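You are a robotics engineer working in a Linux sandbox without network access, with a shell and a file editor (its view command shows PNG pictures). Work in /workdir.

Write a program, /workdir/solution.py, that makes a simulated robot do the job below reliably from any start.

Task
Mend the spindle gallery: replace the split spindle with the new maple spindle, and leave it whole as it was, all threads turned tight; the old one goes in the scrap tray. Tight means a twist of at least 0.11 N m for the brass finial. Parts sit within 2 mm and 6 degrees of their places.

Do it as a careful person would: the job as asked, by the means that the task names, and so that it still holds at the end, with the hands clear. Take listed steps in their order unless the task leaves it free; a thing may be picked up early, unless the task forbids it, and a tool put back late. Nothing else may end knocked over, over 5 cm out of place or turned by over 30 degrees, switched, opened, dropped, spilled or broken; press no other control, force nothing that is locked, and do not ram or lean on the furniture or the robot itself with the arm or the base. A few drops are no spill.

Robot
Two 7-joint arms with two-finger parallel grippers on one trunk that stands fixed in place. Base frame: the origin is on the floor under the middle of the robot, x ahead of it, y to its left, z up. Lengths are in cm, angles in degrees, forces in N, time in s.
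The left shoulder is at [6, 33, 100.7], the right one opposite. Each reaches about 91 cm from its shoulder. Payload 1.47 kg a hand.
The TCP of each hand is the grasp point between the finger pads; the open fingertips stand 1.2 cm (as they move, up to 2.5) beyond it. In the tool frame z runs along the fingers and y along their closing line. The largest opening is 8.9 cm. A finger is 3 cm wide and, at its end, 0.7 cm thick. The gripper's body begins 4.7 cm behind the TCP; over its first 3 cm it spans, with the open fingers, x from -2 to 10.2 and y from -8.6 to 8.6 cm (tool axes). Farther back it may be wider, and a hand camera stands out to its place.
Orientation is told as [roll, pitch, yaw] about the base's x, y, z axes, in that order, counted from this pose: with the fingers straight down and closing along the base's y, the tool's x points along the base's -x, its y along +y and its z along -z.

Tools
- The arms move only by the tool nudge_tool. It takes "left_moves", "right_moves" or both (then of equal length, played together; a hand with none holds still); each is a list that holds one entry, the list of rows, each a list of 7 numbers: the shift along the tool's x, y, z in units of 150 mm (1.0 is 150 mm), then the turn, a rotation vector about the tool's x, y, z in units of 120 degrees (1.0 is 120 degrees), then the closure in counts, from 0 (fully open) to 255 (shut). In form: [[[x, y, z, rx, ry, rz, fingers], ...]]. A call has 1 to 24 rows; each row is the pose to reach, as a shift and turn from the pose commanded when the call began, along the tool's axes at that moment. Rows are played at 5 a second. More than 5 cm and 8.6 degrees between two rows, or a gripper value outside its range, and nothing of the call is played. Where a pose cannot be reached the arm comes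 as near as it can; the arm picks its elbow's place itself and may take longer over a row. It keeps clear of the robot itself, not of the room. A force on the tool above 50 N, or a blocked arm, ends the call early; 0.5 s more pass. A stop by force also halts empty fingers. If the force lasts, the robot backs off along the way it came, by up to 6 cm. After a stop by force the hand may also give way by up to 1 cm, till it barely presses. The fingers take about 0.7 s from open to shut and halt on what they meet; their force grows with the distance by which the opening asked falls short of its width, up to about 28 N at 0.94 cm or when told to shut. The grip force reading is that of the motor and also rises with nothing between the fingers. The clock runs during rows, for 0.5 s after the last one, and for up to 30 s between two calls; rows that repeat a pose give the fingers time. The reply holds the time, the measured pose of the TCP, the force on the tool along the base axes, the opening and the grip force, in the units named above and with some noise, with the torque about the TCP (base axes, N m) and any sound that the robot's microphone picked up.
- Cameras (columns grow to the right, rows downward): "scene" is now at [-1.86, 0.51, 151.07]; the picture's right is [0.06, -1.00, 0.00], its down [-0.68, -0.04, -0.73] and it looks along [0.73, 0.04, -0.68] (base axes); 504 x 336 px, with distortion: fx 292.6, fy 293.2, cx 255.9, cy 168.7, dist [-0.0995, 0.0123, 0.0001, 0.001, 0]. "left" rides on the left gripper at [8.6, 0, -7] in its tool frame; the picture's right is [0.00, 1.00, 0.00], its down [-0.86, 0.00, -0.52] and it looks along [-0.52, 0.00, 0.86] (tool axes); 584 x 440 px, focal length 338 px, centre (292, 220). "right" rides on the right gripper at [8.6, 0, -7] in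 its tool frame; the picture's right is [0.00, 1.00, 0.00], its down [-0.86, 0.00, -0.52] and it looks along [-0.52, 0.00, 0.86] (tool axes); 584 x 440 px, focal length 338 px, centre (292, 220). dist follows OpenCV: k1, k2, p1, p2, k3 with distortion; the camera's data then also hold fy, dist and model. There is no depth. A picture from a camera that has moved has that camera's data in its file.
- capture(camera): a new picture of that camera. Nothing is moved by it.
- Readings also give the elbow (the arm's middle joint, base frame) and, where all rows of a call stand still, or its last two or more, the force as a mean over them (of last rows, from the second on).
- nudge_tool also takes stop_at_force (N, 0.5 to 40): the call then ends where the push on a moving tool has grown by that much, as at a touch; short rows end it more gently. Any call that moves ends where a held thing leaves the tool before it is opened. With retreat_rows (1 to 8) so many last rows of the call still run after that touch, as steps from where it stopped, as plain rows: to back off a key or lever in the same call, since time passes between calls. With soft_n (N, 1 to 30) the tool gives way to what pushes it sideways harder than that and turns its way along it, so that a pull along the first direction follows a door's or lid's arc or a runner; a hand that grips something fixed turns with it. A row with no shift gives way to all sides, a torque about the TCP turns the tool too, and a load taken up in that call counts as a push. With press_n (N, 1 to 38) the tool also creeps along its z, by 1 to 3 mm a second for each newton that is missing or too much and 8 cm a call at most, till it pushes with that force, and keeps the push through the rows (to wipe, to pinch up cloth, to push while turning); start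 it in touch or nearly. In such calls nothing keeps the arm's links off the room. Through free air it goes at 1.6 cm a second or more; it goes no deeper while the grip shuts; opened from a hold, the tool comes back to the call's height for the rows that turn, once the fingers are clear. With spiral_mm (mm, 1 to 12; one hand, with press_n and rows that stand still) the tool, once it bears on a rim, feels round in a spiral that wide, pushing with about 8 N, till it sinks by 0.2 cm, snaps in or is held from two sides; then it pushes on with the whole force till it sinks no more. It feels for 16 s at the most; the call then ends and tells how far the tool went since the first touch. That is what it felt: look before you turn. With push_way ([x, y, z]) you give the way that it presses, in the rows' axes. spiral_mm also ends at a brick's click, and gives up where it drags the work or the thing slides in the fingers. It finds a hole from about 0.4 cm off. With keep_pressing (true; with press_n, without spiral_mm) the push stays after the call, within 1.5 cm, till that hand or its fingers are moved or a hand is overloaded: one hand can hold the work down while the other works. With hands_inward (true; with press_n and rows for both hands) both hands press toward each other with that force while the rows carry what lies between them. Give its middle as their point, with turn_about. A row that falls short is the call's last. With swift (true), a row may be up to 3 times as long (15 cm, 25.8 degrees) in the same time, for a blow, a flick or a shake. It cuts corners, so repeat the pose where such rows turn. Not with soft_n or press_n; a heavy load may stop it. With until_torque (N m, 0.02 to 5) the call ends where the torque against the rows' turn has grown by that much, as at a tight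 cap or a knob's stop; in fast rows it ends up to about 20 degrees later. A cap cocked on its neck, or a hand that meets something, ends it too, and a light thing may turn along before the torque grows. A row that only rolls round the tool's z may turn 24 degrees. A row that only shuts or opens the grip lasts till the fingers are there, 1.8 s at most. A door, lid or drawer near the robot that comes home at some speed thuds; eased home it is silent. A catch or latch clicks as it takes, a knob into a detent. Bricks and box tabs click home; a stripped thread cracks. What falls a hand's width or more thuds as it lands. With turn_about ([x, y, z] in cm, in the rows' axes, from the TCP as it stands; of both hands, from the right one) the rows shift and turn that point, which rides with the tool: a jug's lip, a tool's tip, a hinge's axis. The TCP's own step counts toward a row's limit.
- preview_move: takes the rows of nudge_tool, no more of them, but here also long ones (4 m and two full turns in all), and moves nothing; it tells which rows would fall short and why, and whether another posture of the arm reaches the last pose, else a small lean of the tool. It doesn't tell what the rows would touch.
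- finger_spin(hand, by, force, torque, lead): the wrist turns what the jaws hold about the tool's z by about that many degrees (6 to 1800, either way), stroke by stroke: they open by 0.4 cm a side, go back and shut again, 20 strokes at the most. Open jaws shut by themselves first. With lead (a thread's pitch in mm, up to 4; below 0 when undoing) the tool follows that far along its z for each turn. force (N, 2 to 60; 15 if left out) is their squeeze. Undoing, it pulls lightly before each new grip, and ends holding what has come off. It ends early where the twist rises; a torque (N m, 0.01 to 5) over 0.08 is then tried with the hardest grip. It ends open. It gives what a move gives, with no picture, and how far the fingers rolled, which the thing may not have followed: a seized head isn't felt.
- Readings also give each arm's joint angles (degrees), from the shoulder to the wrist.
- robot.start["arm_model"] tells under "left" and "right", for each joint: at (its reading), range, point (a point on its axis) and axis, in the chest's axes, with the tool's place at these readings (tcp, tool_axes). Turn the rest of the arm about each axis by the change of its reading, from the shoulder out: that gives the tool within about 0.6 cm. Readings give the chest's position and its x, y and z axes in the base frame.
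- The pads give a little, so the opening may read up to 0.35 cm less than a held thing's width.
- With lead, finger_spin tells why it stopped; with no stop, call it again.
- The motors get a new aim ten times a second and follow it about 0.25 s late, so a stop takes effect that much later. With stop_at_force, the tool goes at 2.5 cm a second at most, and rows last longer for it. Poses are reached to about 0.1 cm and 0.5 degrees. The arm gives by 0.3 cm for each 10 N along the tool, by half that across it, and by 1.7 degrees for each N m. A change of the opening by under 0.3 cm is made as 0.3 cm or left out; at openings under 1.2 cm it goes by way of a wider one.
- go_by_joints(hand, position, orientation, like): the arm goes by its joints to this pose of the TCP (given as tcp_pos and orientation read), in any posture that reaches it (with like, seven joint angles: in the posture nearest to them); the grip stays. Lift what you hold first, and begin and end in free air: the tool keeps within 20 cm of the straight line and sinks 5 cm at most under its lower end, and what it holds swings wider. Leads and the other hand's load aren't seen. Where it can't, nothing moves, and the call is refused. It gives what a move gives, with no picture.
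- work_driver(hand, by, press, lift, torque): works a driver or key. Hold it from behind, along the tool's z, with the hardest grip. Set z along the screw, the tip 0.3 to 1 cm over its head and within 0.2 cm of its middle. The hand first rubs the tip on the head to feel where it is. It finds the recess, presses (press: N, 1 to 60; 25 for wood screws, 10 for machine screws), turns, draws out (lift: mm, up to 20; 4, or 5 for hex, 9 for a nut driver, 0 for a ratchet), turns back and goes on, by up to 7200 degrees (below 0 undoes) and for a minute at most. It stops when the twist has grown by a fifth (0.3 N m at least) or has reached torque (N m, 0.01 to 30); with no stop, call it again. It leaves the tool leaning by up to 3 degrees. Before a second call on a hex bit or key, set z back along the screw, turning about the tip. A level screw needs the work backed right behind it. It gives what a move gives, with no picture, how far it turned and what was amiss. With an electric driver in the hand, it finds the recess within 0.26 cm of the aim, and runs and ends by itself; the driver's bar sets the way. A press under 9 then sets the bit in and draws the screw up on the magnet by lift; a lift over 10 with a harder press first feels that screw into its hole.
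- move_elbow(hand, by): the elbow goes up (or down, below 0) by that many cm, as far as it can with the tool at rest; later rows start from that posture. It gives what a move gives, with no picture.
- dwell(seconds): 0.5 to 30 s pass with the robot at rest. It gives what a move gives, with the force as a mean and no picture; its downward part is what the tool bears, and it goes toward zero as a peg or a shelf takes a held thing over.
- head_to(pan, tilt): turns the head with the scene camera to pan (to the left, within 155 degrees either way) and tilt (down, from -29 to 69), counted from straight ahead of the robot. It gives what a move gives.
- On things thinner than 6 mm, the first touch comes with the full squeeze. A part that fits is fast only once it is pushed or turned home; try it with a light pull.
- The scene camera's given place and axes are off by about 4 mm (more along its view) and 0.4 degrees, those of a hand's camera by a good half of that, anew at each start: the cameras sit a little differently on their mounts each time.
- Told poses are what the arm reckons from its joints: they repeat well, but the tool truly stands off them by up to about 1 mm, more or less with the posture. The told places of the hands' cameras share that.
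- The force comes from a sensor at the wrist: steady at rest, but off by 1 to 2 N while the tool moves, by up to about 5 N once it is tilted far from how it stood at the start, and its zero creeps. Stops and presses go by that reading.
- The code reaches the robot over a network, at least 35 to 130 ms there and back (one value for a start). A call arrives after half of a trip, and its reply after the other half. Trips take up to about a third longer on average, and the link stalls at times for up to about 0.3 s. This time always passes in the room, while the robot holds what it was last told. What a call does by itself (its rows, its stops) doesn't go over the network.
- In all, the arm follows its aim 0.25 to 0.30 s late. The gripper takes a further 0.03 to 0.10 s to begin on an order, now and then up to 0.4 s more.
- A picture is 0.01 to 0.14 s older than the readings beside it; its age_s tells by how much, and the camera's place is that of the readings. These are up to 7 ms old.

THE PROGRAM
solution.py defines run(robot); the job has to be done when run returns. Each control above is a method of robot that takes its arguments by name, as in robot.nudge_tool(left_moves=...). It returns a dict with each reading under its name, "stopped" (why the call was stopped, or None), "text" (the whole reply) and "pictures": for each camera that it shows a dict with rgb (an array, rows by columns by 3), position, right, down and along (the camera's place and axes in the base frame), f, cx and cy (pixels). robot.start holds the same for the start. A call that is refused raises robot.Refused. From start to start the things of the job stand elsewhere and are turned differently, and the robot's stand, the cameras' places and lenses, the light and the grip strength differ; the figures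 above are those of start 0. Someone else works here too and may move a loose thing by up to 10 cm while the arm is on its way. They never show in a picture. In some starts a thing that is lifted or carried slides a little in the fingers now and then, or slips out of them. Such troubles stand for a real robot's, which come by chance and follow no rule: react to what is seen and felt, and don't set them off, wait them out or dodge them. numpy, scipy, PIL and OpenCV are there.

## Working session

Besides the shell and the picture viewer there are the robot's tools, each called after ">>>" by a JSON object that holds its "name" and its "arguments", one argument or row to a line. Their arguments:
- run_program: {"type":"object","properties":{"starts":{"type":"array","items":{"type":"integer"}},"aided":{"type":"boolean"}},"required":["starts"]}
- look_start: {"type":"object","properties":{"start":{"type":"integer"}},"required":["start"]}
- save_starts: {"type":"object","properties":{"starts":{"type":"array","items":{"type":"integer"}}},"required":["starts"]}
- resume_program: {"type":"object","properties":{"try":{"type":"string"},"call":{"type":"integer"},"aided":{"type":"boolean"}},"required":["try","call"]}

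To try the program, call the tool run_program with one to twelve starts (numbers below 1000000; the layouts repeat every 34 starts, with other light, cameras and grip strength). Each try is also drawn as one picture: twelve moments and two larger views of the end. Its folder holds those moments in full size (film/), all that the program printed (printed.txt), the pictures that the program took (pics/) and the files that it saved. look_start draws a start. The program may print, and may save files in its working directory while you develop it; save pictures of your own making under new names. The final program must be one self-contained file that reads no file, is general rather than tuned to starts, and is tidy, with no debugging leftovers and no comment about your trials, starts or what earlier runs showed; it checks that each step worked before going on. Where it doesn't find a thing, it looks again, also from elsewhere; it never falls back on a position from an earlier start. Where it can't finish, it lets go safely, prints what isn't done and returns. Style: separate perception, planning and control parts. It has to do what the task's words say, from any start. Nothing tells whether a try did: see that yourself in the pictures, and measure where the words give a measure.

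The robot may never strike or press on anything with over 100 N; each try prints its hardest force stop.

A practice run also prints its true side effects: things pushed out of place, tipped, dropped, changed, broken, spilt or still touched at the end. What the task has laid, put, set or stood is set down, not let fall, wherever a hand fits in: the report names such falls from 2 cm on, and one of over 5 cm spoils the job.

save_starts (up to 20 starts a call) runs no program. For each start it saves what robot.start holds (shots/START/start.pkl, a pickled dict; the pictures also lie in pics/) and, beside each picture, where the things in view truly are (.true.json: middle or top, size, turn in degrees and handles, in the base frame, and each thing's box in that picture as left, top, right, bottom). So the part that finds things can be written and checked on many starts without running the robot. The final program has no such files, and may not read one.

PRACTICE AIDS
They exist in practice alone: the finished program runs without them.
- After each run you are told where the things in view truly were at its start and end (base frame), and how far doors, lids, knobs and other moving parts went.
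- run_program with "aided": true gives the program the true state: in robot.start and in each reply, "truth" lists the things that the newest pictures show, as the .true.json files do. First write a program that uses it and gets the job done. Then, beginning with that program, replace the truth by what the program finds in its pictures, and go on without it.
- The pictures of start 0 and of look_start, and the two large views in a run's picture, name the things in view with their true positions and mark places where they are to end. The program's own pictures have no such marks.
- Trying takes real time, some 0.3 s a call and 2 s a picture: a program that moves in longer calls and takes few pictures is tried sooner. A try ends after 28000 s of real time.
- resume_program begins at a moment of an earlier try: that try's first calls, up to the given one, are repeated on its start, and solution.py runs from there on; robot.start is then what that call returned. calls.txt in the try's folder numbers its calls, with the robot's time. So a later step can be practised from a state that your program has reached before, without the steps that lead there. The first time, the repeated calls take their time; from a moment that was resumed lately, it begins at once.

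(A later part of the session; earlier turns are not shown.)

```bash
cd /workdir && cat build.sh && cat src/geometry.py src/shapes.py src/parts.py
```

```text
#!/bin/bash
# build.sh [extra ...]: the program, with development files appended
cd /workdir/src
cat geometry.py shapes.py parts.py view.py world.py plan.py control.py job.py > ../solution.py
for f in "$@"; do cat $f.py >> ../solution.py; done
cd ..; python3 -m py_compile solution.py && wc -l solution.py
"""Mend the spindle gallery: swap the split spindle for the new one and screw the rail down again.

Lengths are in cm, angles in degrees, forces in N and torques in N m, all in the base frame.
"""
from functools import cached_property, lru_cache
from itertools import islice, product
from typing import Callable, NamedTuple

import cv2
import numpy as np
from scipy.spatial.transform import Rotation


class Trouble(Exception):
    """The job cannot go on."""


class Mishap(Exception):
    """A step went wrong in a way that a new look and a new try may mend."""


class Blocked(Mishap):
    """The hand cannot get to where it was meant to go."""


# --------------------------------------------------------------------------------------
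# Geometry
# --------------------------------------------------------------------------------------

UP = np.array([0.0, 0.0, 1.0])
FINGERS_DOWN = np.diag([-1.0, 1.0, -1.0])


def rotation(vector):
    """The turn about `vector` by its length in degrees."""
    return cv2.Rodrigues(np.radians(np.asarray(vector, float)))[0]


def turn(axis, degrees):
    return rotation(np.eye(3)["xyz".index(axis)] * degrees)


def wrap(degrees, period=360.0):
    return (degrees + period / 2) % period - period / 2


def bearing(vector):
    return float(np.degrees(np.arctan2(vector[1], vector[0])))


def unit(vector):
    return vector / np.maximum(np.linalg.norm(vector, axis=-1, keepdims=True), 1e-9)


class Pose:
    """A tool pose: fingers down, leaned about their closing line, then turned about the vertical."""

    def __init__(self, p, yaw, lean=0.0):
        self.p, self.yaw, self.lean = np.array(p, float), float(yaw), float(lean)
        self.R = turn("z", yaw) @ turn("y", lean) @ FINGERS_DOWN

    @classmethod
    def placing(cls, local, point, yaw, lean):
        """The pose that brings `local`, a point in the tool's axes, to `point`."""
        return cls(point - cls(point, yaw, lean).R @ local, yaw, lean)

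    def shifted(self, shift):
        return Pose(self.p + shift, self.yaw, self.lean)

    def raised(self, by):
        return self.shifted(UP * by)

    def at_height(self, z):
        return self.raised(z - self.p[2])

    def toward(self, other, part):
        return Pose(self.p + part * (other.p - self.p), self.yaw + part * (other.yaw - self.yaw),
                    self.lean + part * (other.lean - self.lean))

    def swung(self, centre, angle):
        """This pose turned about the vertical through `centre`."""
        return Pose(centre + turn("z", angle) @ (self.p - centre), self.yaw + angle, self.lean)

    def steps(self, goal, length, angle):
        """Poses on the straight way to `goal`, at most `length` and `angle` apart."""
        count = max(np.linalg.norm(goal.p - self.p) / length,
                    np.hypot(goal.yaw - self.yaw, goal.lean - self.lean) / angle, 1)
        return [self.toward(goal, part) for part in np.linspace(0, 1, int(np.ceil(count)) + 1)[1:]]


class Solid:
    """A solid about the z axis: turned to `profile` (height, radius), or square-cut with `half` sides."""

    def __init__(self, profile, at=(0, 0), half=None):
        self.heights, self.radii = np.array(profile, float).T
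        self.at, self.half = np.array([*at, 0.0]), half
        if half is None:
            angles = np.linspace(0, 2 * np.pi, 28, endpoint=False)
            ring = np.c_[np.cos(angles), np.sin(angles)]
        else:
            ring = np.array([[1, 1], [-1, 1], [-1, -1], [1, -1]]) * half
        self.rings = np.array([[(*(r * corner), z) for corner in ring] for z, r in profile]) + self.at
        self.low, self.high = self.rings.min(axis=(0, 1)), self.rings.max(axis=(0, 1))

    @cached_property
    def edges(self):
        """Short pieces of all edges: middle, direction and the normals of the two faces that meet."""
        ends = self.rings[[0, -1]] * [0, 0, 1] + self.at
        grid = np.concatenate([ends[:1], self.rings, ends[1:]])
        beside = np.roll(grid, -1, axis=1)
        faces = unit(np.cross(beside[1:] - grid[:-1], grid[1:] - beside[:-1]))
        rims = np.stack([grid[1:-1], beside[1:-1], faces[:-1], faces[1:]], axis=2)
        ribs = np.stack([grid[1:-2], grid[2:-1], faces[1:-1], np.roll(faces, 1, axis=1)[1:-1]], axis=2)
        pieces = []
        for start, end, one, other in [*rims.reshape(-1, 4, 3), *ribs.reshape(-1, 4, 3)]:
            count = int(np.ceil(np.linalg.norm(end - start) / (0.2 if self.half is None else 0.4)))
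            pieces += [(start + (end - start) * (k + 0.5) / count, (end - start) / count, one, other)
                       for k in range(count)]
        return np.array(pieces)

    @cached_property
    def cloud(self):
        """Points on the surface, a few millimetres apart."""
        points = np.concatenate([self.rings.reshape(-1, 3), self.edges[:, 0]])
        return points[np.unique((points / 0.45).round(), axis=0, return_index=True)[1]]

    def holds(self, points, margin):
        result = np.all((points > self.low - margin) & (points < self.high + margin), axis=-1)
        if self.half is None:
            x, y, z = (points[result] - self.at).T
            result[result] = np.hypot(x, y) < np.interp(z, self.heights, self.radii) + margin
        return result


def block(length, width, bottom, top, at=(0, 0)):
    return Solid([(bottom, 1), (top, 1)], at, (length / 2, width / 2))


def disc(radius, height, at=(0, 0)):
    return Solid([(height - 0.005, radius), (height + 0.005, radius)], at)


class Body:
    """Solids that are fixed to each other, at a place `p` with axes `R`."""

    def __init__(self, solids, p=(0, 0, 0), R=np.eye(3)):
        self.solids, self.p, self.R = solids, np.array(p, float), R

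    def at(self, p, R=None):
        return Body(self.solids, p, self.R if R is None else R)

    def within(self, frame):
        """This body in the axes of `frame`."""
        return self.at((self.p - frame.p) @ frame.R, frame.R.T @ self.R)

    def riding(self, frame):
        """This body, given in the axes of `frame`, in those that `frame` is given in."""
        return self.at(frame.p + frame.R @ self.p, frame.R @ self.R)

    def point(self, local):
        return np.asarray(local, float) @ self.R.T + self.p

    def local(self, points):
        return (points - self.p) @ self.R

    def cloud(self):
        return self.point(np.concatenate([solid.cloud for solid in self.solids]))

    def holds(self, points, margin=0.0):
        local = self.local(points)
        return np.any([solid.holds(local, margin) for solid in self.solids], axis=0)

    def outline(self, eye):
        """The pieces of edge that may show from `eye`: middles, directions and outward normals."""
        middle, along, one, other = np.concatenate([s.edges for s in self.solids]).transpose(1, 0, 2)
        sight = self.local(eye) - middle
        first, second = (one * sight).sum(1) > 0, (other * sight).sum(1) > 0
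        shows = (first != second) | (first & second & ((one * other).sum(1) < 0.5))
        return self.point(middle[shows]), along[shows] @ self.R.T, unit(one + other)[shows] @ self.R.T


# --------------------------------------------------------------------------------------
# The shapes of the parts and of the hands
# --------------------------------------------------------------------------------------

def both_ends(profile):
    return [(-z, r) for z, r in profile[:0:-1]] + profile


# The gallery's axes: x along it, y toward the robot, z up from the bench.
BENCH_HEIGHT = 80.0
STUDS, SOCKETS = (-12.8, 12.8), (-8.5, -4.25, 0.0, 4.25, 8.5)
BASE_TOP, STUD_TOP, TRAY_FLOOR = 2.6, 11.9, 0.4
SPINDLE_SEAT, RAIL_SEAT, FINIAL_SEAT, SPARE_SEAT = 6.1, 10.3, 12.6, 5.1
FINIAL_FOOT, FINIAL_BORE, THREAD, PITCH = 1.6, 0.3, 0.6, 0.1

POST = [(2.6, 1.2), (3.2, 1.2), (3.8, 0.7), (6.1, 1.1), (8.4, 0.7), (9.0, 1.2), (9.6, 1.2)]
STUD = [(9.6, 0.3), (STUD_TOP - 0.1, 0.3), (STUD_TOP, 0.22)]
BASE = Body([block(30, 7, 0.6, BASE_TOP)] + [Solid(profile, (x, 0)) for profile in (POST, STUD) for x in STUDS])
PLINTH = Body([block(33, 10, 0, 1.25)])
HOLDER = Body([block(5, 5, 0, 1.3)])
TRAY = Body([block(14.6, 8.6, 0, TRAY_FLOOR)] + [block(14.6, 0.3, 0, 2.4, (0, y)) for y in (-4.2, 4.2)]
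            + [block(0.3, 8.6, 0, 2.4, (x, 0)) for x in (-7.2, 7.2)])
RAIL = Body([block(29.2, 2.6, -0.7, 0.7)] + [disc(0.42, z, (x, 0)) for x in STUDS for z in (-0.7, 0.7)])
SPINDLE = Body([Solid(both_ends([(0, 0.6), (0.5, 0.62), (2.2, 0.4), (2.46, 0.55), (2.68, 0.45), (2.92, 0.65),
                                 (3.5, 0.65), (3.51, 0.37), (4.15, 0.37), (4.4, 0.22)]))])
FINIAL = Body([Solid([(-FINIAL_FOOT, 0.95), (-1.33, 0.95), (-1.17, 0.67), (-0.9, 0.67), (-0.56, 1.11),
                      (0.52, 1.11), (0.8, 0.92), (1.0, 0.56), (1.07, 0.33), (1.55, 0.38), (1.87, 0.02)])])

TIP, PAD_HALF, PADS = 2.52, 1.5, np.array([0, 0, 1.3])
LENS, SIGHT = np.array([8.6, 0, -7]), np.array([-0.52, 0, 0.86])
HOUSING = [block(6.2, 10.6, -16, -4.7), block(11, 11, -30, -16), block(3.8, 2.8, -9.9, -6.3, (8.8, 0)),
           block(4, 1.2, -13, -8, (5, 0)), block(3.6, 4, -11.5, -7.4, (-4.7, 0))]


@lru_cache
def fingers(width):
    """The two fingers with their links at an opening, in the tool's axes."""
    tip = np.interp(width, [3.2, 4.3, 6.5, 8.9], [TIP, 2.42, 2.0, 1.25])
    spread = np.interp(width, [0, 4.3, 8.9], [5.2, 6.9, 8.6]) - width / 2
    pieces = [(3, 0, 0.7, 1.1, 0), (3, 0, 1.35, 4, 1.1), (2.6, 0, 1.8, 7.5, 4), (1.5, 1.8, 3.3, 8, 4.7),
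              (1.5, 3.3, spread, 9, 5.7)]
    return Body([block(wide, outer - inner, tip - back, tip - front, (0, side * (width + inner + outer) / 2))
                 for side in (-1, 1) for wide, inner, outer, back, front in pieces])


def hand_shape(width):
    return Body(fingers(round(width, 1)).solids + HOUSING)
```

```bash
cd /workdir && cat src/view.py
```

```text
# --------------------------------------------------------------------------------------
# Perception
# --------------------------------------------------------------------------------------

COLOUR_AXES = np.array([[0.33, 0.33, 0.33], [0.7, 0, -0.7], [-0.7, 1.4, -0.7]], np.float32)
MOUNT_FREEDOM = (0.2, 0.2, 0.3, 0.2, 0.2, 0.2)


def sample(image, pixels):
    pixels = np.asarray(pixels, np.float32)
    return cv2.remap(image, pixels[..., 0], pixels[..., 1], cv2.INTER_LINEAR, borderMode=cv2.BORDER_REPLICATE)


def ramp(values, low, high):
    return np.clip((values - low) / (high - low), 0, 1)


class Camera:
    """What has been learned of a camera: how it sits on its mount, how warm it shows the bench, and
    where it first saw the gallery's base. Each arm reckons its place a little differently."""

    def __init__(self):
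        self.mount, self.cast, self.base = np.zeros(6), None, None


class View:
    """A picture with its camera. `hand` is the body of the fingers that stand in it."""

    def __init__(self, picture, camera, hand=None):
        self.picture, self.camera = picture, camera
        self.rgb = cv2.GaussianBlur(picture["rgb"].astype(np.float32), (0, 0), 0.6)
        self.size = np.array(self.rgb.shape[1::-1])
        self.given_axes = np.array([picture[k] for k in ("right", "down", "along")], float).T
        self.focal = np.array([picture["f"], picture.get("fy", picture["f"])])
        self.centre = np.array([picture["cx"], picture["cy"]]) - 0.5
        self.bend = picture.get("dist", (0, 0))[:2]
        self.clear = 1 - self.cover([hand] if hand else [], 5)
        self.clear[:2] = self.clear[-2:] = self.clear[:, :2] = self.clear[:, -2:] = 0
        light, warmth = self.rgb.mean(axis=2), np.log((self.rgb[..., 0] + 10) / (self.rgb[..., 2] + 10))
        if camera.cast is None:
            camera.cast = np.percentile(warmth[light > np.median(light)], 35)
        self.warmth, self.light = warmth - np.float32(camera.cast), light / np.float32(np.percentile(light, 80))

    @property
    def eye(self):
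        return self.picture["position"] + self.given_axes @ self.camera.mount[:3]

    def project(self, points):
        local = (points - self.eye) @ self.given_axes @ rotation(self.camera.mount[3:])
        flat = local[..., :2] / np.maximum(local[..., 2:], 0.01)
        r2 = np.minimum((flat ** 2).sum(-1, keepdims=True), 3)
        return flat * (1 + self.bend[0] * r2 + self.bend[1] * r2 ** 2) * self.focal + self.centre

    def cover(self, bodies, margin=0):
        """The mask of the pixels that `bodies` cover."""
        mask = np.zeros(self.rgb.shape[:2], np.uint8)
        for body in bodies:
            for solid in body.solids:
                rings = np.clip(self.project(body.point(solid.rings)), -3000, 3000).round().astype(np.int32)
                for pair in zip(rings, rings[1:]):
                    cv2.fillConvexPoly(mask, cv2.convexHull(np.concatenate(pair)), 1)
        return cv2.dilate(mask, np.ones((2 * margin + 1,) * 2, np.uint8))

    def sees(self, points, bodies):
        """Which of `points` are in the picture and hidden neither by `bodies` nor by the fingers."""
        columns, rows = np.clip(self.project(points), 0, self.size - 1).round().astype(int).T
        seen = self.clear[rows, columns] > 0
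        sight = self.eye - points[seen]
        steps = np.r_[0.06, np.arange(0.15, 3, 0.15), np.arange(3, 10, 0.35), np.arange(10, 26, 0.8)]
        steps = np.minimum(steps, np.linalg.norm(sight, axis=1, keepdims=True))
        path = points[seen, None] + unit(sight)[:, None] * steps[..., None]
        hidden = np.zeros(len(path), bool)
        for body in bodies:
            hidden[~hidden] = body.holds(path[~hidden]).any(axis=1)
        seen[seen] = ~hidden
        return seen


def golden(view):
    """How much each pixel looks like maple or brass."""
    return ramp(view.warmth, 0.5, 0.72)


def dark_brown(view):
    return ramp(view.warmth, 0.1, 0.25) * ramp(view.light, 0.5, 0.38)


def steel_blue(view):
    return ramp(view.warmth, -0.06, -0.16) * ramp(view.light, 0.12, 0.2)


def bare(view):
    return ramp(np.abs(view.warmth), 0.35, 0.25) * ramp(view.light, 0.5, 0.62)


def glow(view):
    """High on light, warm wood; low on dark wood and in holes."""
    return view.warmth + np.log(view.light + 0.01)


def share(views, body, tone, others=()):
    """The mean of `tone` over what shows of `body`; 0 where next to nothing of it shows."""
    local = body.local(body.cloud())
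    size = np.ptp(local, axis=0)
    core, values = body.point(local * (1 - 0.45 * size.min() / size)), [np.zeros(3)]
    for view in views:
        shown = view.sees(core, others)
        if shown.any():
            values.append(sample(tone(view), view.project(core[shown])[:, None])[:, 0])
    return float(np.concatenate(values).mean())


class Edges:
    """The outline of some bodies in a view, kept in the axes of the first."""

    def __init__(self, view, bodies, others):
        middle, along, outward = map(np.concatenate, zip(*(body.outline(view.eye) for body in bodies)))
        seen = view.sees(middle + 0.03 * outward, [*bodies, *others])
        middle, along = middle[seen], along[seen]
        run = view.project(middle + along / 2) - view.project(middle - along / 2)
        self.view, self.local = view, bodies[0].local(middle)
        self.normal = unit(run[:, ::-1] * [1, -1])
        self.length = np.minimum(np.linalg.norm(run, axis=1), 6)
        self.target = self.strength = None

    def match(self, body, reach):
        """Take the strongest edge in the picture across each piece, within about `reach` pixels."""
        pixels = self.view.project(body.point(self.local))
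        steps = np.arange(-2 * reach - 2, 2 * reach + 2.1, 0.5)
        across = pixels[:, None] + steps[:, None] * self.normal[:, None]
        aside = self.normal[:, None, ::-1] * [1.3, -1.3]
        colours = sum(sample(self.view.rgb, across + k * aside) for k in (-1, 0, 1)) / 3
        change = np.linalg.norm((colours[:, 3:] - colours[:, :-3]) @ COLOUR_AXES.T, axis=2)
        change /= colours.mean(axis=(1, 2))[:, None] + 40
        offsets = (steps[4:-1] + steps[1:-4]) / 2
        before, here, after = change[:, :-2], change[:, 1:-1], change[:, 2:]
        strength = here / (here + 0.08) * ((here >= before) & (here > after))
        pick = np.arange(len(here)), np.argmax(strength * np.exp(-0.5 * (offsets / reach) ** 2), axis=1)
        bend = np.minimum(before[pick] - 2 * here[pick] + after[pick], -1e-6)
        offset = offsets[pick[1]] + np.clip(0.25 * (before[pick] - after[pick]) / bend, -0.25, 0.25)
        self.target, self.strength = pixels + offset[:, None] * self.normal, strength[pick]

    def misses(self, body):
        return ((self.view.project(body.point(self.local)) - self.target) * self.normal).sum(1)


def fit(views, bodies, freedom, others=(), reach=6, axes=np.eye(3), mount=None):
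    """Move `bodies` as one till their outlines lie on the edges in `views`.

    `freedom` tells how far they may be off, as shifts along and turns about `axes`, and `reach`
    how many pixels that may be. A `mount` that is given is corrected as well. Gives the first
    body as it was moved and the share of the outline that was found.
    """
    scale = np.r_[freedom, MOUNT_FREEDOM if mount is not None else np.zeros(6)]
    free, x = np.flatnonzero(scale), np.zeros(12)
    mount = np.zeros(6) if mount is None else mount
    first, lead = mount.copy(), bodies[0]

    def moved(x):
        step = x * scale
        mount[:] = first + step[6:]
        return lead.at(lead.p + axes @ step[:3], rotation(axes @ step[3:6]) @ lead.R)

    def misses(x):
        now = moved(x)
        return np.concatenate([edges.misses(now) for edges in outlines])

    for stage, pixels in enumerate(np.geomspace(reach, 1.5, 6)):
        now = moved(x)
        if stage % 2 == 0:
            group = [body.within(lead).riding(now) for body in bodies]
            outlines = [edges for edges in (Edges(view, group, others) for view in views) if len(edges.local)]
            if not outlines:
                return now, 0.0
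        for edges in outlines:
            edges.match(now, pixels)
        length = np.concatenate([edges.length for edges in outlines])
        strength = np.concatenate([edges.strength for edges in outlines])
        miss, step, width = misses(x), np.zeros(len(free)), 0.4 * pixels
        slopes = np.array([(misses(x + 0.01 * np.eye(12)[k]) - miss) / 0.01 for k in free]).T
        for _ in range(6):
            weight = length / 6 * (strength * width / (width ** 2 + (miss + slopes @ step) ** 2)) ** 2
            step = -np.linalg.solve(slopes.T @ (slopes * weight[:, None]) + np.eye(len(free)),
                                    slopes.T @ (weight * miss) + x[free])
        x[free] += step
    found = length * ramp(strength, 0.12, 0.5) * np.exp(-0.5 * misses(x) ** 2)
    return moved(x), float(found.sum() / (length.sum() + 10))


class Map:
    """A grid over the bench about `middle`, on which a tone is seen from above."""

    def __init__(self, views, tone, middle, half, step, known=()):
        self.step = step
        xs, ys = (c + np.arange(-h, h + step / 2, step) for c, h in zip(middle, half))
        self.grid = np.stack(np.meshgrid(xs, ys, [0.0], indexing="ij"), axis=-1)[:, :, 0]
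        self.layers = [(view, tone(view), (view.clear * (1 - view.cover(known, 2))).astype(np.float32))
                       for view in views]
        self.levels = {}

    def level(self, z):
        if z not in self.levels:
            total, count = 0, 0
            for view, tone, shown in self.layers:
                pixels = view.project(self.grid + UP * z)
                weight = sample(shown, pixels)
                total, count = total + weight * sample(tone, pixels), count + weight
            self.levels[z] = total / np.maximum(count, 1)
        return self.levels[z]

    def match(self, bodies, heights, rim):
        """For each place: how well cuts through `bodies` at `heights` fill with the tone, and
        how free of it they are within `rim` around. The bodies stand about x = y = 0."""
        radius = max(np.abs(body.cloud()[:, :2]).max() for body in bodies) + 1.5 * rim
        ticks = np.arange(-int(radius / self.step), int(radius / self.step) + 1) * self.step
        patch = np.stack(np.meshgrid(ticks, ticks, [0.0], indexing="ij"), axis=-1)[:, :, 0]
        score = 0
        for z in heights:
            inside = np.any([body.holds(patch + UP * z, 0.01) for body in bodies], axis=0)
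            gap = cv2.distanceTransform((~inside).astype(np.uint8), cv2.DIST_L2, 3) * self.step
            around = (gap > 0.4 * rim) & (gap < 1.4 * rim)
            kernel = inside / max(inside.sum(), 1) - around / max(around.sum(), 1)
            score += cv2.filter2D(self.level(round(z, 1)), -1, kernel, borderType=cv2.BORDER_CONSTANT)
        return score / len(heights)

    def spill(self, body):
        """The mean of the tone just around `body`, where nothing known stands."""
        total, count = 0, 50
        for view, tone, shown in self.layers:
            rim = int(np.clip(0.2 * view.focal[0] / np.linalg.norm(view.eye - body.p), 2, 5))
            ring = (view.cover([body], 3 * rim) - view.cover([body], rim)) * shown
            total, count = total + (tone * ring).sum(), count + ring.sum()
        return total / count

    def search(self, poses, heights, rim, count):
        """The `count` best places, each as its score and the lead body of one of the groups in `poses`."""
        scores = np.array([self.match(group, heights, rim) for group in poses])
        best, found = scores.max(axis=0), []
        for _ in range(count):
            cell = np.unravel_index(best.argmax(), best.shape)
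            lead = poses[scores[(slice(None), *cell)].argmax()][0]
            found.append((float(best[cell]), lead.at(lead.p + self.grid[cell])))
            best[np.linalg.norm(self.grid - self.grid[cell], axis=2) < 3] = -1
        return found
```

```bash
cd /workdir && cat src/world.py
```

```text
class Kind(NamedTuple):
    """What a sort of part is like."""
    shape: Body
    tone: Callable
    axis: int       # the index of its long axis
    sink: float     # how deep it goes into or over its seat
    rests: tuple    # the axes with which it can lie or stand on the bench,
    slopes: tuple   # and the slopes at which it may lean on something
    lean: float     # the lean of the tool that it is best taken with
    neck: float     # how far over its middle it is taken when it stands,
    depth: float    # and how far the fingers then reach below that
    spots: tuple    # how far from its middle it can be taken when it lies, the best first

    @property
    def length(self):
        """From its middle to its farthest end."""
        return np.abs(self.shape.cloud()).max()


LYING = turn("y", 90)
NUDGES = ((0.12, 0), (-0.12, 0), (0, 0.2), (0, -0.2))
RAILS = Kind(RAIL, golden, 0, 2.3, (np.eye(3), turn("x", 90)), (2, 5, 9), 25, 0, 0,
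             (2.6, 0, -2.6, 5.5, -5.5))
FINIALS = Kind(FINIAL, golden, 2, THREAD + FINIAL_BORE, (np.eye(3), LYING, turn("y", 126)), (), 0, 0, 1.3, (0,))
SPINDLES = Kind(SPINDLE, golden, 2, 0.9, (LYING, np.eye(3)), (8, 16, 26, 38), 0, 2.6, 2.5, (3.2, -3.2, 0))


class Part:
    """A part of the job, which is "seated", "loose", "held" or "lost".

    `seat` is its place in the gallery and `parking` where it is best set down, both in the gallery's
    axes. `body` is where it was last seen.
    """

    def __init__(self, name, kind, seat, parking=(0, 12)):
        self.name, self.kind, self.tone, self.parking = name, kind, kind.tone, parking
        self.seat, self.body, self.state, self.tight = kind.shape.at(seat), None, "seated", False


class World:
    """Where the things of the job are."""

    def __init__(self, base):
        self.rail = Part("rail", RAILS, (0, 0, RAIL_SEAT), (46, 12))
        self.finials = [Part("right finial", FINIALS, (STUDS[0], 0, FINIAL_SEAT), (-17, 12)),
                        Part("left finial", FINIALS, (STUDS[1], 0, FINIAL_SEAT), (33, 2))]
        self.spindles = [Part("maple spindle", SPINDLES, (x, 0, SPINDLE_SEAT)) for x in SOCKETS]
        self.parts = [self.rail, *self.finials, *self.spindles]
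        self.base = self.plinth = self.holder = self.tray = self.split = self.spare = self.chart = None
        self.move_base(base)

    @property
    def bench(self):
        return self.base.p[2]

    def move_base(self, base):
        self.base, self.plinth = base, PLINTH.riding(base)
        for part in self.seated():
            part.body = part.seat.riding(base)

    def add_spare(self, body, split):
        """Note the new spindle, which stands as `body` in its holder and is to take the seat of `split`."""
        self.split, split.name, split.tone = split, "split spindle", dark_brown
        self.spare = self.spindles[self.spindles.index(split)] = Part("new spindle", SPINDLES, split.seat.p)
        self.spare.body, self.spare.state = body, "loose"
        self.parts.append(self.spare)
        self.holder = HOLDER.at(body.p - UP * SPARE_SEAT, self.base.R)

    def seat(self, part):
        part.body, part.state = part.seat.riding(self.base), "seated"

    def clutter(self, body):
        """The share of the bench under `body` that was not seen to be bare."""
        cells = (body.cloud() - self.chart.grid[0, 0])[:, None, 1::-1] / self.chart.step
        return 1 - float(sample(self.chart.level(self.bench), cells).mean())

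    def seated(self):
        return [part for part in self.parts if part.state == "seated"]

    def gallery(self):
        return [self.base, *(part.body for part in self.seated())]

    def bodies(self, *without):
        """Everything that is known to stand somewhere."""
        parts = [part.body for part in self.parts if part.state in ("seated", "loose")]
        return [body for body in (self.base, self.plinth, self.holder, self.tray, *parts)
                if body and all(body is not other for other in without)]


def standing(body, kind):
    return abs(body.R[2, kind.axis]) > 0.75


def resting(shape, R, floor):
    """`shape` with the axes `R`, standing on `floor` over the origin."""
    body = shape.at(np.zeros(3), R)
    return body.at(UP * (floor - body.cloud()[:, 2].min()))


def mark_of(result):
    return result[1]


def pixels_for(views, body, length):
    return length * views[0].focal[0] / min(np.linalg.norm(view.eye - body.p) for view in views)


def find_gallery(views, middle, half, yaws):
    """The base of the assembled gallery within `half` of `middle`, or None."""
    poses = [World(BASE.at(UP * BENCH_HEIGHT, turn("z", yaw))).gallery() for yaw in yaws]
    heights = BENCH_HEIGHT + np.array([BASE_TOP - 0.1, SPINDLE_SEAT, RAIL_SEAT, FINIAL_SEAT])
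    score, base = Map(views, golden, middle, half, 0.5).search(poses, heights, 1.5, 1)[0]
    guess = World(base)
    base, found = fit(views, guess.gallery(), (1, 1, 0, 0, 0, 3), [guess.plinth], pixels_for(views, base, 0.7))
    return base if score > 0.2 and found > 0.5 else None


def calibrate(views, world, camera):
    """Correct the camera's mount and the gallery's place by views of it from several sides."""
    guess = World(fit(views, world.gallery(), (1, 1, 0, 0, 0, 1), [world.plinth], 22)[0])
    base, found = fit(views, guess.gallery(), (0.5, 0.5, 0.12, 0, 0, 1), [guess.plinth], 12, mount=camera.mount)
    if found < 0.55:
        camera.mount[:] = 0
        return False
    camera.base = base
    world.move_base(base)
    return True


def find_tray(views, world):
    known, slab = world.bodies(world.tray), Body([block(14, 8, 0, 2)])
    poses = [[slab.at(UP * world.bench, turn("z", yaw))] for yaw in range(0, 180, 6)]
    chart = Map(views, steel_blue, world.base.p, (36, 52), 0.5, known)
    score, place = chart.search(poses, [world.bench + 1.2], 1.5, 1)[0]
    guesses = [TRAY.at((x, y, 0)).riding(place) for x, y in product((-0.7, 0, 0.7), repeat=2)]
    tray, found = max((fit(views, [guess], (1, 1, 0, 0, 0, 4), known, pixels_for(views, place, 0.5))
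                       for guess in guesses), key=mark_of)
    return tray if score > 0.35 and found > 0.3 else None


def find_spare(views, world):
    """The maple spindle that stands upright beside the gallery, or None."""
    known, upright = world.bodies(), SPINDLE.at(UP * (world.bench + SPARE_SEAT))
    chart = Map(views, golden, world.base.p, (30, 45), 0.25, known)
    for _, body in chart.search([[upright]], world.bench + np.array([2.0, 3.5, 5, 6.5, 8.2]), 0.8, 3):
        body, found = fit(views, [body], (0.5, 0.5, 0, 0, 0, 0), known)
        if found > 0.45 and share(views, body, golden, known) > 0.6:
            return body
    return None


def find_split(views, world):
    """The one dark spindle in the row, or None."""
    glows = [share(views, part.body, glow, world.bodies(part.body)) for part in world.spindles]
    darkest, second, *_ = np.argsort(glows)
    return world.spindles[darkest] if glows[darkest] < glows[second] - 0.35 else None


def take_stock(views, world):
    """Note the tray, the new spindle, the split one and where the bench is bare. False if one does not show."""
    world.tray = find_tray(views, world)
    spare, split = find_spare(views, world), find_split(views, world)
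    if not (world.tray and spare and split):
        return False
    world.add_spare(spare, split)
    world.chart = Map(views, bare, world.base.p, (36, 70), 0.5, world.bodies())
    return True


def see_base(view, world, load=()):
    """Follow the gallery's base, which has some play in its plinth."""
    world.move_base(view.camera.base)
    group = [world.base, *(part.body for part in world.seated() if part.kind is SPINDLES)]
    base, found = fit([view], group, (0.3, 0.3, 0, 0, 0, 0.5), [*world.bodies(*group), *load], 7)
    if found > 0.4 and np.linalg.norm(base.p - world.base.p) < 0.5:
        world.move_base(base)


def holes_show(views, rail, places, others=()):
    """Whether the rail's top shows holes at `places` along it; None where none of them is in view."""
    spots = rail.point([(x + aside, 0, 0.7) for aside in (0, -1.1, 1.1) for x in places])
    depths = []
    for view in views:
        if unit(view.eye - rail.p) @ rail.R[:, 2] > 0.25:
            shown = view.sees(spots + 0.05 * rail.R[:, 2], [rail, *others]).reshape(3, -1).all(axis=0)
            hole, *beside = sample(glow(view), view.project(spots).reshape(3, -1, 2))
            depths += list((np.minimum(*beside) - hole)[shown])
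    return bool(np.median(depths) > 0.3) if depths else None


def right_way_up(views, rail):
    """`rail`, turned over if the sockets for the spindles show that to be how it lies."""
    over = rail.at(rail.p, rail.R @ turn("x", 180))
    return over if holes_show(views, rail, SOCKETS) or holes_show(views, over, SOCKETS) is False else rail


def in_sight(views, world, part):
    """Whether enough of a part can show in one of `views` to judge by."""
    return any(view.sees(part.body.cloud(), world.bodies(part.body)).mean() > 0.3 for view in views)


def match_part(views, world, part, body, slack, bias=0.2):
    """Fit `part` where `body` stands, within about `slack`. Gives the body and a mark from 0 to 1.

    It is taken to be higher, lower or tipped only if that fits better by `bias`.
    """
    known = world.bodies(part.body)
    reach = np.clip(pixels_for(views, body, slack), 3, 14)
    swing = np.degrees(slack / part.kind.length) + 1
    body, found = fit(views, [body], (slack, slack, 0.03, 0, 0, swing), known, reach)
    free, better = fit(views, [body], (slack, slack, 0.5, 5, 5, swing), known, reach)
    if better > found + bias and free.cloud()[:, 2].min() > world.bench - 0.25:
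        body, found = free, better
    if part.kind is RAILS and holes_show(views, body, STUDS, known) is False:
        found /= 3
    return body, found * min(1.0, share(views, body, part.tone, known) / 0.6)


def leaning(body, kind, slope):
    """A lying `body` with one end raised, so that it has `slope`."""
    axis = body.R[:, kind.axis]
    raised = resting(kind.shape, rotation(np.cross(axis, UP) * slope) @ body.R, body.cloud()[:, 2].min())
    return raised.at(raised.p + body.p * [1, 1, 0])


def seek_part(views, world, part, radius):
    """Search within `radius` of a part's last place, and the seats that it may have fallen into.

    Gives the best match and its mark.
    """
    kind = part.kind
    half = max(radius, kind.length + radius / 2) + 4
    chart = Map(views, part.tone, part.body.p, (half, half), 0.25, world.bodies(world.tray))
    seat = part.seat.riding(world.base)
    guesses, propped = [seat.at(seat.p + UP * kind.sink * k) for k in (0, 0.5, 1)], []
    if kind is SPINDLES:
        guesses.append(SPINDLE.at(world.holder.p + UP * SPARE_SEAT))
    for R in kind.rests:
        lowest = resting(kind.shape, R, world.bench)
        upright, height = standing(lowest, kind), lowest.p[2] - world.bench
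        yaws = [0] if upright else range(0, 360, 15) if kind is FINIALS else range(0, 180, 3 if kind is RAILS else 12)
        poses = [[lowest.at(lowest.p, turn("z", yaw) @ R)] for yaw in yaws]
        for score, body in chart.search(poses, world.bench + height * np.array([0.5, 1, 1.4]), 0.9, 4):
            if (np.abs(world.tray.local(body.p)[:2]) < [7, 4]).all():
                body = body.at(body.p + UP * TRAY_FLOOR)
            if score > 0.15:
                step = 30 if kind is FINIALS and not upright else 360
                guesses += [body.at(body.p, turn("z", yaw) @ body.R) for yaw in range(0, 360, step)]
                propped += [leaning(body, kind, way * slope) for slope in kind.slopes * (not upright) for way in (1, -1)]

    def best_of(bodies, bias):
        for keep in (5, 1):
            matches = [match_part(views, world, part, body, 0.5, bias) for body in bodies]
            matches = sorted(((body, mark * (1 - chart.spill(body))) for body, mark in matches), key=mark_of)
            bodies = [body for body, _ in matches[-keep:]]
        return matches[-1]

    body, mark = best_of(guesses, 0.2)
    if propped:
        other, better = best_of(propped, 0)
        if better > mark + 0.05:
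            body, mark = other, better
    return right_way_up(views, body) if kind is RAILS else body, mark


def see_hold(view, world, part, tool, holds):
    """How `part` lies in the fingers, in the tool's axes, or None. `holds` are the ways in which it lay before."""
    known, hold = world.bodies(), holds[-1]
    freedom = (0.3, 0.15, 0.5, 0, 3, 0.5 if part.kind is RAILS else 0)

    def match(guess, reach):
        return fit([view], [guess.riding(tool)], freedom, known, reach, tool.R)

    best, most = max((match(guess, 6) for guess in holds), key=mark_of)
    if most < 0.7:
        best, most = max(((best, most), *(match(hold.at(hold.p + (x, 0, z)), 4) for x, z in NUDGES)), key=mark_of)
    if most < 0.65:
        tilts, least = (0,) if part.kind is FINIALS else (0, -10, 10, -22, 22), max(most + 0.15, 0.6)
        for way, slide, tilt in product((0, -30, 30, -60), (0.4, 0.8, 1.2, 1.7, 2.3), tilts):
            R = turn("y", tilt)
            slid, found = match(hold.at(PADS + R @ (hold.p - PADS) + turn("y", way) @ UP * slide, R @ hold.R), 7)
            if found - abs(tilt) / 400 > least:
                best, most, least = slid, found, found - abs(tilt) / 400
    return best.within(tool) if most > 0.45 else None
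```

```bash
cd /workdir && cat src/plan.py
```

```text
# --------------------------------------------------------------------------------------
# Planning
# --------------------------------------------------------------------------------------

SHOULDERS = {"left": np.array([6.0, 33.0, 100.7]), "right": np.array([6.0, -33.0, 100.7])}
WRIST_LENGTH, WRIST_OFFSET, ARM_REACH, WRIST_SWING = 24.68, 7.6, 63.3, 165
LEANS, LEAN_RANGE = (0, 10, 15, 20, 25, 40, 50, 62, -10, -20, -30, -40), (-46, 66)
ASKEW = (0, 20, -20, 40, -40)
HEADROOM = 1.5          # under a load that is carried
PORCH, PORCH_END = 12.0, -19.0      # how far in front of the gallery a load is brought round, and to where


def free_yaw(side, point):
    """The yaw at which the wrist is in the middle of its range."""
    return 180 + bearing(point - SHOULDERS[side])


def nearest_first(point):
    return sorted(SHOULDERS, key=lambda side: np.linalg.norm(point - SHOULDERS[side]))


def stretch(side, pose):
    wrist = pose.p - WRIST_LENGTH * pose.R[:, 2] - SHOULDERS[side]
    along = wrist @ pose.R[:, 2]
    return np.hypot(along, np.linalg.norm(wrist - along * pose.R[:, 2]) - WRIST_OFFSET)


def reachable(side, *poses):
    return all(stretch(side, pose) <= ARM_REACH and abs(pose.yaw - free_yaw(side, pose.p)) < WRIST_SWING
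               and LEAN_RANGE[0] <= pose.lean <= LEAN_RANGE[1] for pose in poses)


def within_reach(side, pose):
    """`pose`, drawn toward the shoulder as far as need be."""
    for _ in range(200):
        if stretch(side, pose) < ARM_REACH:
            break
        pose = pose.shifted(0.25 * unit((SHOULDERS[side] - pose.p) * [1, 1, 0]))
    return pose


def home(side):
    point = np.array([42, np.copysign(45, SHOULDERS[side][1]), 110])
    return Pose(point, free_yaw(side, point))


def lookout(side, spot):
    """A pose from which the hand's camera looks straight down on `spot`."""
    return within_reach(side, Pose.placing(LENS + 36 * SIGHT, spot, free_yaw(side, spot), -bearing(SIGHT[::-2])))


def in_front(world, pose):
    x, y, _ = world.base.local(pose.p)
    return pose.shifted(world.base.R @ [max(0, PORCH_END - x), max(0, PORCH - y), 0])


def crosses_gallery(world, start, goal):
    points = world.base.local(np.linspace(start.p, goal.p))[:, :2]
    return np.linalg.norm(points[-1] - points[0]) > 3 and (np.abs(points) < [-PORCH_END, PORCH - 3]).all(axis=1).any()


class Room:
    """What a hand and its load have to keep clear of."""

    def __init__(self, world, *without):
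        clouds = [(body, body.cloud()) for body in world.bodies(*without)]
        self.things = [(body, cloud, cloud.min(axis=0), cloud.max(axis=0)) for body, cloud in clouds]
        self.bench = world.bench

    def clears(self, body, margin):
        """Whether `body` stays `margin` away from all things."""
        points = body.cloud()
        for thing, cloud, low, high in self.things:
            if (points.min(axis=0) < high + margin).all() and (points.max(axis=0) > low - margin).all():
                if thing.holds(points[points[:, 2] < high[2] + margin], margin).any() \
                        or body.holds(cloud, margin).any():
                    return False
        return True

    def admits(self, bodies, poses, margin):
        """Whether `bodies`, which ride with the tool, stay clear of the bench and all things in `poses`."""
        moved = [body.riding(pose) for body in bodies for pose in poses]
        return all(body.cloud()[:, 2].min() > self.bench + margin and self.clears(body, margin) for body in moved)


def routes(world, side, start, goal, width, hold):
    """Free ways from `start` to `goal`, in level legs that are as low as can be, and then higher ones.

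    A load is rather brought round in front of the gallery than over it.
    """
    room, bodies = Room(world), [hand_shape(width), *([hold] if hold else [])]

    def free(one, other, margin):
        poses = [other, *one.steps(other, 1.5, 6)]
        return all(stretch(side, pose) < ARM_REACH + 0.3 for pose in poses) and room.admits(bodies, poses, margin)

    def leg(one, other, lowest):
        for z in np.arange(lowest, 125):
            first, last = (within_reach(side, pose.at_height(z)) for pose in (one, other))
            if free(first, first, HEADROOM - 0.4) and free(first, last, HEADROOM - 0.4):
                return [first, last]
        return []

    heights, out, back = (start.p[2], goal.p[2]), in_front(world, start), in_front(world, goal)
    direct = [(start, goal, max(heights))]
    around = [(start, out, heights[0]), (out, back, min(heights)), (back, goal, heights[1])]
    for extra in (0, 3, 7, 12):
        for plan in (around, direct) if hold and crosses_gallery(world, start, goal) else (direct, around):
            legs = [leg(one, other, z + extra) for one, other, z in plan]
            way = [start, *(pose for poses in legs for pose in poses), goal]
            if all(legs) and all(free(one, other, 0) for one, other in zip(way[::2], way[1::2])):
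                yield way[1:]


def pad_point(lean, depth):
    """The point of the pads that lies `depth` above their lowest corner, and well inside them."""
    sin, cos = abs(np.sin(np.radians(lean))), np.cos(np.radians(lean))
    inset = min(PAD_HALF, depth * (1 - 0.55 * cos) / max(sin, 1e-6))
    return np.array([np.sign(lean) * (inset - PAD_HALF), 0, TIP - (depth - inset * sin) / cos])


def pinched(body, kind, tool):
    """How `body` lies in the tool's axes once the fingers have shut on it and turned it between them."""
    hold = body.within(tool)
    axis = hold.R[:, kind.axis]
    across = max((k for k in range(3) if k != kind.axis), key=lambda k: abs(hold.R[1, k]))
    R = np.zeros((3, 3))
    R[:, kind.axis], R[1, across] = unit(axis * [1, 0, 1]), np.copysign(1, hold.R[1, across])
    third = 3 - kind.axis - across
    R[:, third] = np.cross(R[:, third - 2], R[:, third - 1])
    along = (PADS - hold.p) @ axis
    return hold.at((hold.p + along * (axis - R[:, kind.axis])) * [1, 0, 1], R)


def following(pose, kind, before, after):
    """`pose`, which was planned about a part that stood as `before`, for the part as `after`."""
    angle = bearing(after.R[:, kind.axis]) - bearing(before.R[:, kind.axis])
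    return pose.swung(before.p, 0 if standing(before, kind) else angle).shifted(after.p - before.p)


def thickness(hold):
    return float(np.ptp(hold.cloud()[:, 1]))


def pose_for(hold, kind, target, yaw):
    """The pose near `yaw` in which a part that is held as `hold` comes nearest to `target`."""
    if kind is RAILS:
        yaw += wrap(bearing(target.R @ hold.R[1]) - 90 - yaw)
    elif not standing(target, kind):
        yaw += wrap(bearing(target.R[:, 2]) - yaw, 180)
    wanted, held = target.R[:, kind.axis] @ Pose(target.p, yaw).R, hold.R[:, kind.axis]
    return Pose.placing(hold.p, target.p, yaw, wrap(bearing(wanted[::-2]) - bearing(held[::-2])))


def rise_over(body, pose):
    """How far the tool has to rise from `pose` for its open fingers to be well above `body`."""
    cloud = body.cloud()
    top = cloud[np.linalg.norm((cloud - pose.p)[:, :2], axis=1) < 6, 2].max(initial=0)
    return max(3.0, top + 1.2 - fingers(3.0).riding(pose).cloud()[:, 2].min())


def yaws_for(world, side, kind, body, askew=(0,)):
    """The yaws that are worth a try at `body`, each with its cost. A lying one may be met `askew`."""
    along, middle = bearing(world.base.R[:, 0]), free_yaw(side, body.p)
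    liked = along + 180 * ((side == "left") != (kind is RAILS))
    if standing(body, kind):
        yaws = [(0, along + angle) for angle in range(0, 360, 15)]
    else:
        yaws = [(abs(off) / 8, bearing(body.R[:, kind.axis]) + way + off) for way in (0, 180) for off in askew]
    yaws = [(cost, middle + wrap(yaw - middle)) for cost, yaw in yaws]
    return [(cost + abs(yaw - liked) / 90, yaw) for cost, yaw in yaws]


class Grasp(NamedTuple):
    """A pose of a hand about a part, and how far its fingers may open there."""
    side: str
    pose: Pose
    opening: float

    def resembles(self, side, pose):
        return side == self.side and np.allclose(pose.R, self.pose.R, atol=0.3) \
            and np.linalg.norm(pose.p - self.pose.p) < 3


def with_room(room, side, pose, hold):
    """The grasp at `pose`, if the open fingers can come there from above and leave again."""
    rise = rise_over(hold.riding(pose), pose)
    if reachable(side, pose, pose.raised(rise)):
        for opening in thickness(hold) + np.array([2.0, 1.0, 3.0, 4.5]):
            if room.admits([hand_shape(opening)], [pose, *pose.steps(pose.raised(rise), 1.5, 6)], 0.1):
                return Grasp(side, pose, opening)
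    return None


class Turning(NamedTuple):
    """How a finial is turned on its stud: about `centre`, by `span` a stroke, to both sides of `pose`."""
    side: str
    centre: np.ndarray
    pose: Pose
    span: float

    def at(self, angle, height):
        return self.pose.swung(self.centre, angle).raised(height)

    def about(self, point):
        """The same about the vertical through `point`."""
        shift = (point - self.centre) * [1, 1, 0]
        return self._replace(centre=self.centre + shift, pose=self.pose.shifted(shift))

    def arc(self, start, end, first_height, last_height, pace=20.0):
        """The rows of a stroke. Only a pure roll of the tool may go at the full pace."""
        rows = int(np.ceil(max(abs(end - start) / min(pace, 7.5 if self.pose.lean else pace), 1)))
        return [self.at(*row) for row in np.linspace((start, first_height), (end, last_height), rows + 1)[1:]]


def on_stud(world, finial):
    return standing(finial.body, FINIALS) and np.linalg.norm(finial.body.p - finial.seat.riding(world.base).p) < 1.3


def plan_turning(world, finial):
    centre, along = finial.seat.riding(world.base).p, bearing(world.base.R[:, 0])
    for (lean, span), side in product(((0, 240), (10, 120), (15, 120), (15, 90), (20, 90), (25, 90)),
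                                      nearest_first(centre)):
        yaw = free_yaw(side, centre) + wrap(along - free_yaw(side, centre), 15)
        pose = Pose.placing(pad_point(lean, FINIALS.depth), centre, yaw, lean)
        if reachable(side, pose.raised(5), *(pose.swung(centre, k * span / 2).raised(2.5) for k in (-1, 1))):
            return Turning(side, centre, pose, span)
    raise Trouble(f"the {finial.name} is out of reach")


class Goal:
    """Where a part is to be set down: as any of `targets`, the best first."""
    sink = 0.0

    def __init__(self, world, part):
        self.world, self.part = world, part

    def suits(self, side, pose, hold):
        return True

    def placement(self, room, side, hold):
        """The best target for the part as it is held, with the grasp that it is let go in, or None."""
        kind, options = self.part.kind, []
        for rank, target in enumerate(self.targets):
            for cost, yaw in yaws_for(self.world, side, kind, target):
                pose = pose_for(hold, kind, target, yaw)
                if abs(wrap(pose.yaw - yaw)) < 20 and reachable(side, pose) and self.suits(side, pose, hold) \
                        and (kind is not RAILS or abs((target.R @ hold.R[1])[2]) < 0.1):
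                    options.append((cost + rank, target, pose))
        for _, target, pose in sorted(options, key=lambda option: option[0]):
            if not self.sink:       # where the fingers would reach the bench first, the part has a little way to fall
                lowest = fingers(round(thickness(hold), 1)).riding(pose).cloud()[:, 2].min()
                pose = pose.raised(np.clip(self.world.bench + 0.15 - lowest, 0, 0.7))
            grasp = with_room(room, side, pose, hold)
            if grasp and reachable(side, pose.raised(self.sink + HEADROOM)):
                return target, grasp
        return None


class Bench(Goal):
    """A free place on the bench, for a part with any of the `axes` (the gallery's)."""

    def __init__(self, world, part, axes):
        super().__init__(world, part)
        self.axes = axes

    def detour(self, body):
        return np.abs(self.world.base.local(body.p)[:2] - self.part.parking).sum()

    @cached_property
    def targets(self):
        world, room, options = self.world, Room(self.world, self.part.body), []
        spots = {self.part.parking, *product(range(-16, 50, 2), (12, 10)), *product(range(33, 50, 4), (2, 6))}
        for R in self.axes:
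            lowest = resting(self.part.kind.shape, world.base.R @ R, 0)
            bodies = [lowest.at(lowest.p + world.base.point((*spot, 0))) for spot in spots]
            options += [(self.detour(body) + 30 * world.clutter(body), body) for body in bodies]
        bodies = (body for _, body in sorted(options, key=lambda option: option[0]) if room.clears(body, 2))
        return list(islice(bodies, 16))

    def reached(self):
        body = self.part.body
        return body.cloud()[:, 2].min() < self.world.bench + 0.4 and any(body.R[2] @ R[2] > 0.99 for R in self.axes) \
            and all(self.detour(body) < self.detour(best) + 6 for best in self.targets[:1])


class Tray(Goal):
    """The scrap tray, in which a spindle is laid as flat as the hand can."""

    @cached_property
    def targets(self):
        tray, found = self.world.tray, []
        for slope, aside, way, end in product((90, 75, 62, 52, 40), (0, 10, -10, 25, -25), (0, 180), (0, 180)):
            R = tray.R @ turn("z", aside + way)
            body = resting(SPINDLE, R @ turn("y", slope) @ turn("x", end), tray.p[2] + TRAY_FLOOR)
            found.append(body.at(body.p + tray.p * [1, 1, 0] - R[:, 0] * 4.4 * (1 - np.sin(np.radians(slope)))))
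        return found

    def reached(self):
        return bool((np.abs(self.world.tray.local(self.part.body.cloud())) < [7.5, 4.5, 3]).all())


class Seat(Goal):
    """The part's own place in the gallery."""

    def __init__(self, world, part):
        super().__init__(world, part)
        self.sink = part.kind.sink
        self.turning = plan_turning(world, part) if part.kind is FINIALS else None

    @property
    def targets(self):
        seat = self.part.seat.riding(self.world.base)
        if self.turning:
            return [seat]
        return [seat, seat.at(seat.p, seat.R @ turn("z" if self.part.kind is RAILS else "x", 180))]

    def suits(self, side, pose, hold):
        if self.turning:
            start = self.turning.pose.yaw + self.turning.span / 2
            return side == self.turning.side and abs(pose.yaw - start) < 7 \
                and abs(pose.lean - self.turning.pose.lean) < 12
        return self.part.kind is not RAILS or np.linalg.norm(hold.p) < 8

    def reached(self):
        body, axis = self.part.body, self.part.kind.axis
        return (self.part.tight or not self.turning) and any(
            np.linalg.norm(body.p - seat.p) < 0.4 and body.R[:, axis] @ seat.R[:, axis] > 0.995
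            and body.R[2] @ seat.R[2] > 0.995 for seat in self.targets)


def parking(world, part):
    """On the bench, the way up that the part has in the gallery."""
    return Bench(world, part, [np.eye(3), turn("z", 180)] if part.kind is RAILS else [np.eye(3)])


def stopovers(world, part):
    """Places to set a part down and take it anew, where no single grasp brings it to its goal."""
    if part.kind is RAILS:
        return [parking(world, part)]
    if part.kind is FINIALS:
        return [parking(world, part), Bench(world, part, [turn("z", yaw) @ LYING for yaw in (0, 180)])]
    return [Bench(world, part, [turn("z", yaw) @ turn("y", slope) for yaw in (0, 180) for slope in slopes])
            for slopes in ((90,), (62, 118))]


def last_resorts(world, part, hold):
    """The bench for a part that is held too awkwardly for anything else, in the ways from which it falls least."""
    axes = sorted((Pose(np.zeros(3), 0, lean).R @ hold.R for lean in LEANS),
                  key=lambda R: resting(part.kind.shape, R, 0).p[2])
    return [Bench(world, part, [R, turn("z", 180) @ R]) for R in axes]


def plan_grasp(world, goal, at_work, failed):
    """The best grasp of the goal's part that can also bring it there and has not `failed` twice, or None."""
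    part, room, others = goal.part, Room(world), Room(world, goal.part.body)
    body, kind, targets = part.body, part.kind, goal.targets
    axis, cloud, options = body.R[:, kind.axis], body.cloud(), []
    for side in SHOULDERS if targets else ():
        far = sum(np.linalg.norm(point - SHOULDERS[side]) for point in (body.p, targets[0].p)) / 30
        for (cost, yaw), lean in product(yaws_for(world, side, kind, body, ASKEW if kind is SPINDLES else (0,)), LEANS):
            ahead = np.copysign(1, axis @ Pose(body.p, yaw).R[:, 0])
            for rank, along in enumerate([kind.neck] if standing(body, kind) else kind.spots):
                if standing(body, kind):
                    point, depth = body.p + axis * np.sign(axis[2]) * along, kind.depth
                else:
                    point = body.p + axis * ahead * along
                    depth = point[2] - cloud[np.abs((cloud - point) @ axis) < 1, 2].min() - 0.18
                options.append((far + cost + rank / 3 + abs(lean - kind.lean) / 20 + 0.5 * (side != at_work),
                                side, Pose.placing(pad_point(lean, depth), point, yaw, lean)))
    placeable = {}
    for _, side, pose in sorted(options, key=lambda option: option[0]):
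        if reachable(side, pose) and sum(grasp.resembles(side, pose) for grasp in failed) < 2:
            hold = pinched(body, kind, pose)
            key = (side, *hold.p.round(1), *(hold.R if kind is RAILS else hold.R[:, 2]).round(1).flat)
            if key not in placeable:
                placeable[key] = goal.placement(others, side, hold)
            grasp = placeable[key] and with_room(room, side, pose, hold)
            if grasp and others.admits(map(hand_shape, np.arange(thickness(hold), grasp.opening)), [pose], 0):
                return grasp
    return None


def choose_grasp(world, goals, at_work, failed):
    """A grasp for the first of `goals` that there is one for."""
    for goal in goals:
        grasp = plan_grasp(world, goal, at_work, failed)
        if grasp:
            return grasp
    raise Trouble(f"the {goals[0].part.name} cannot be taken where it lies")
```

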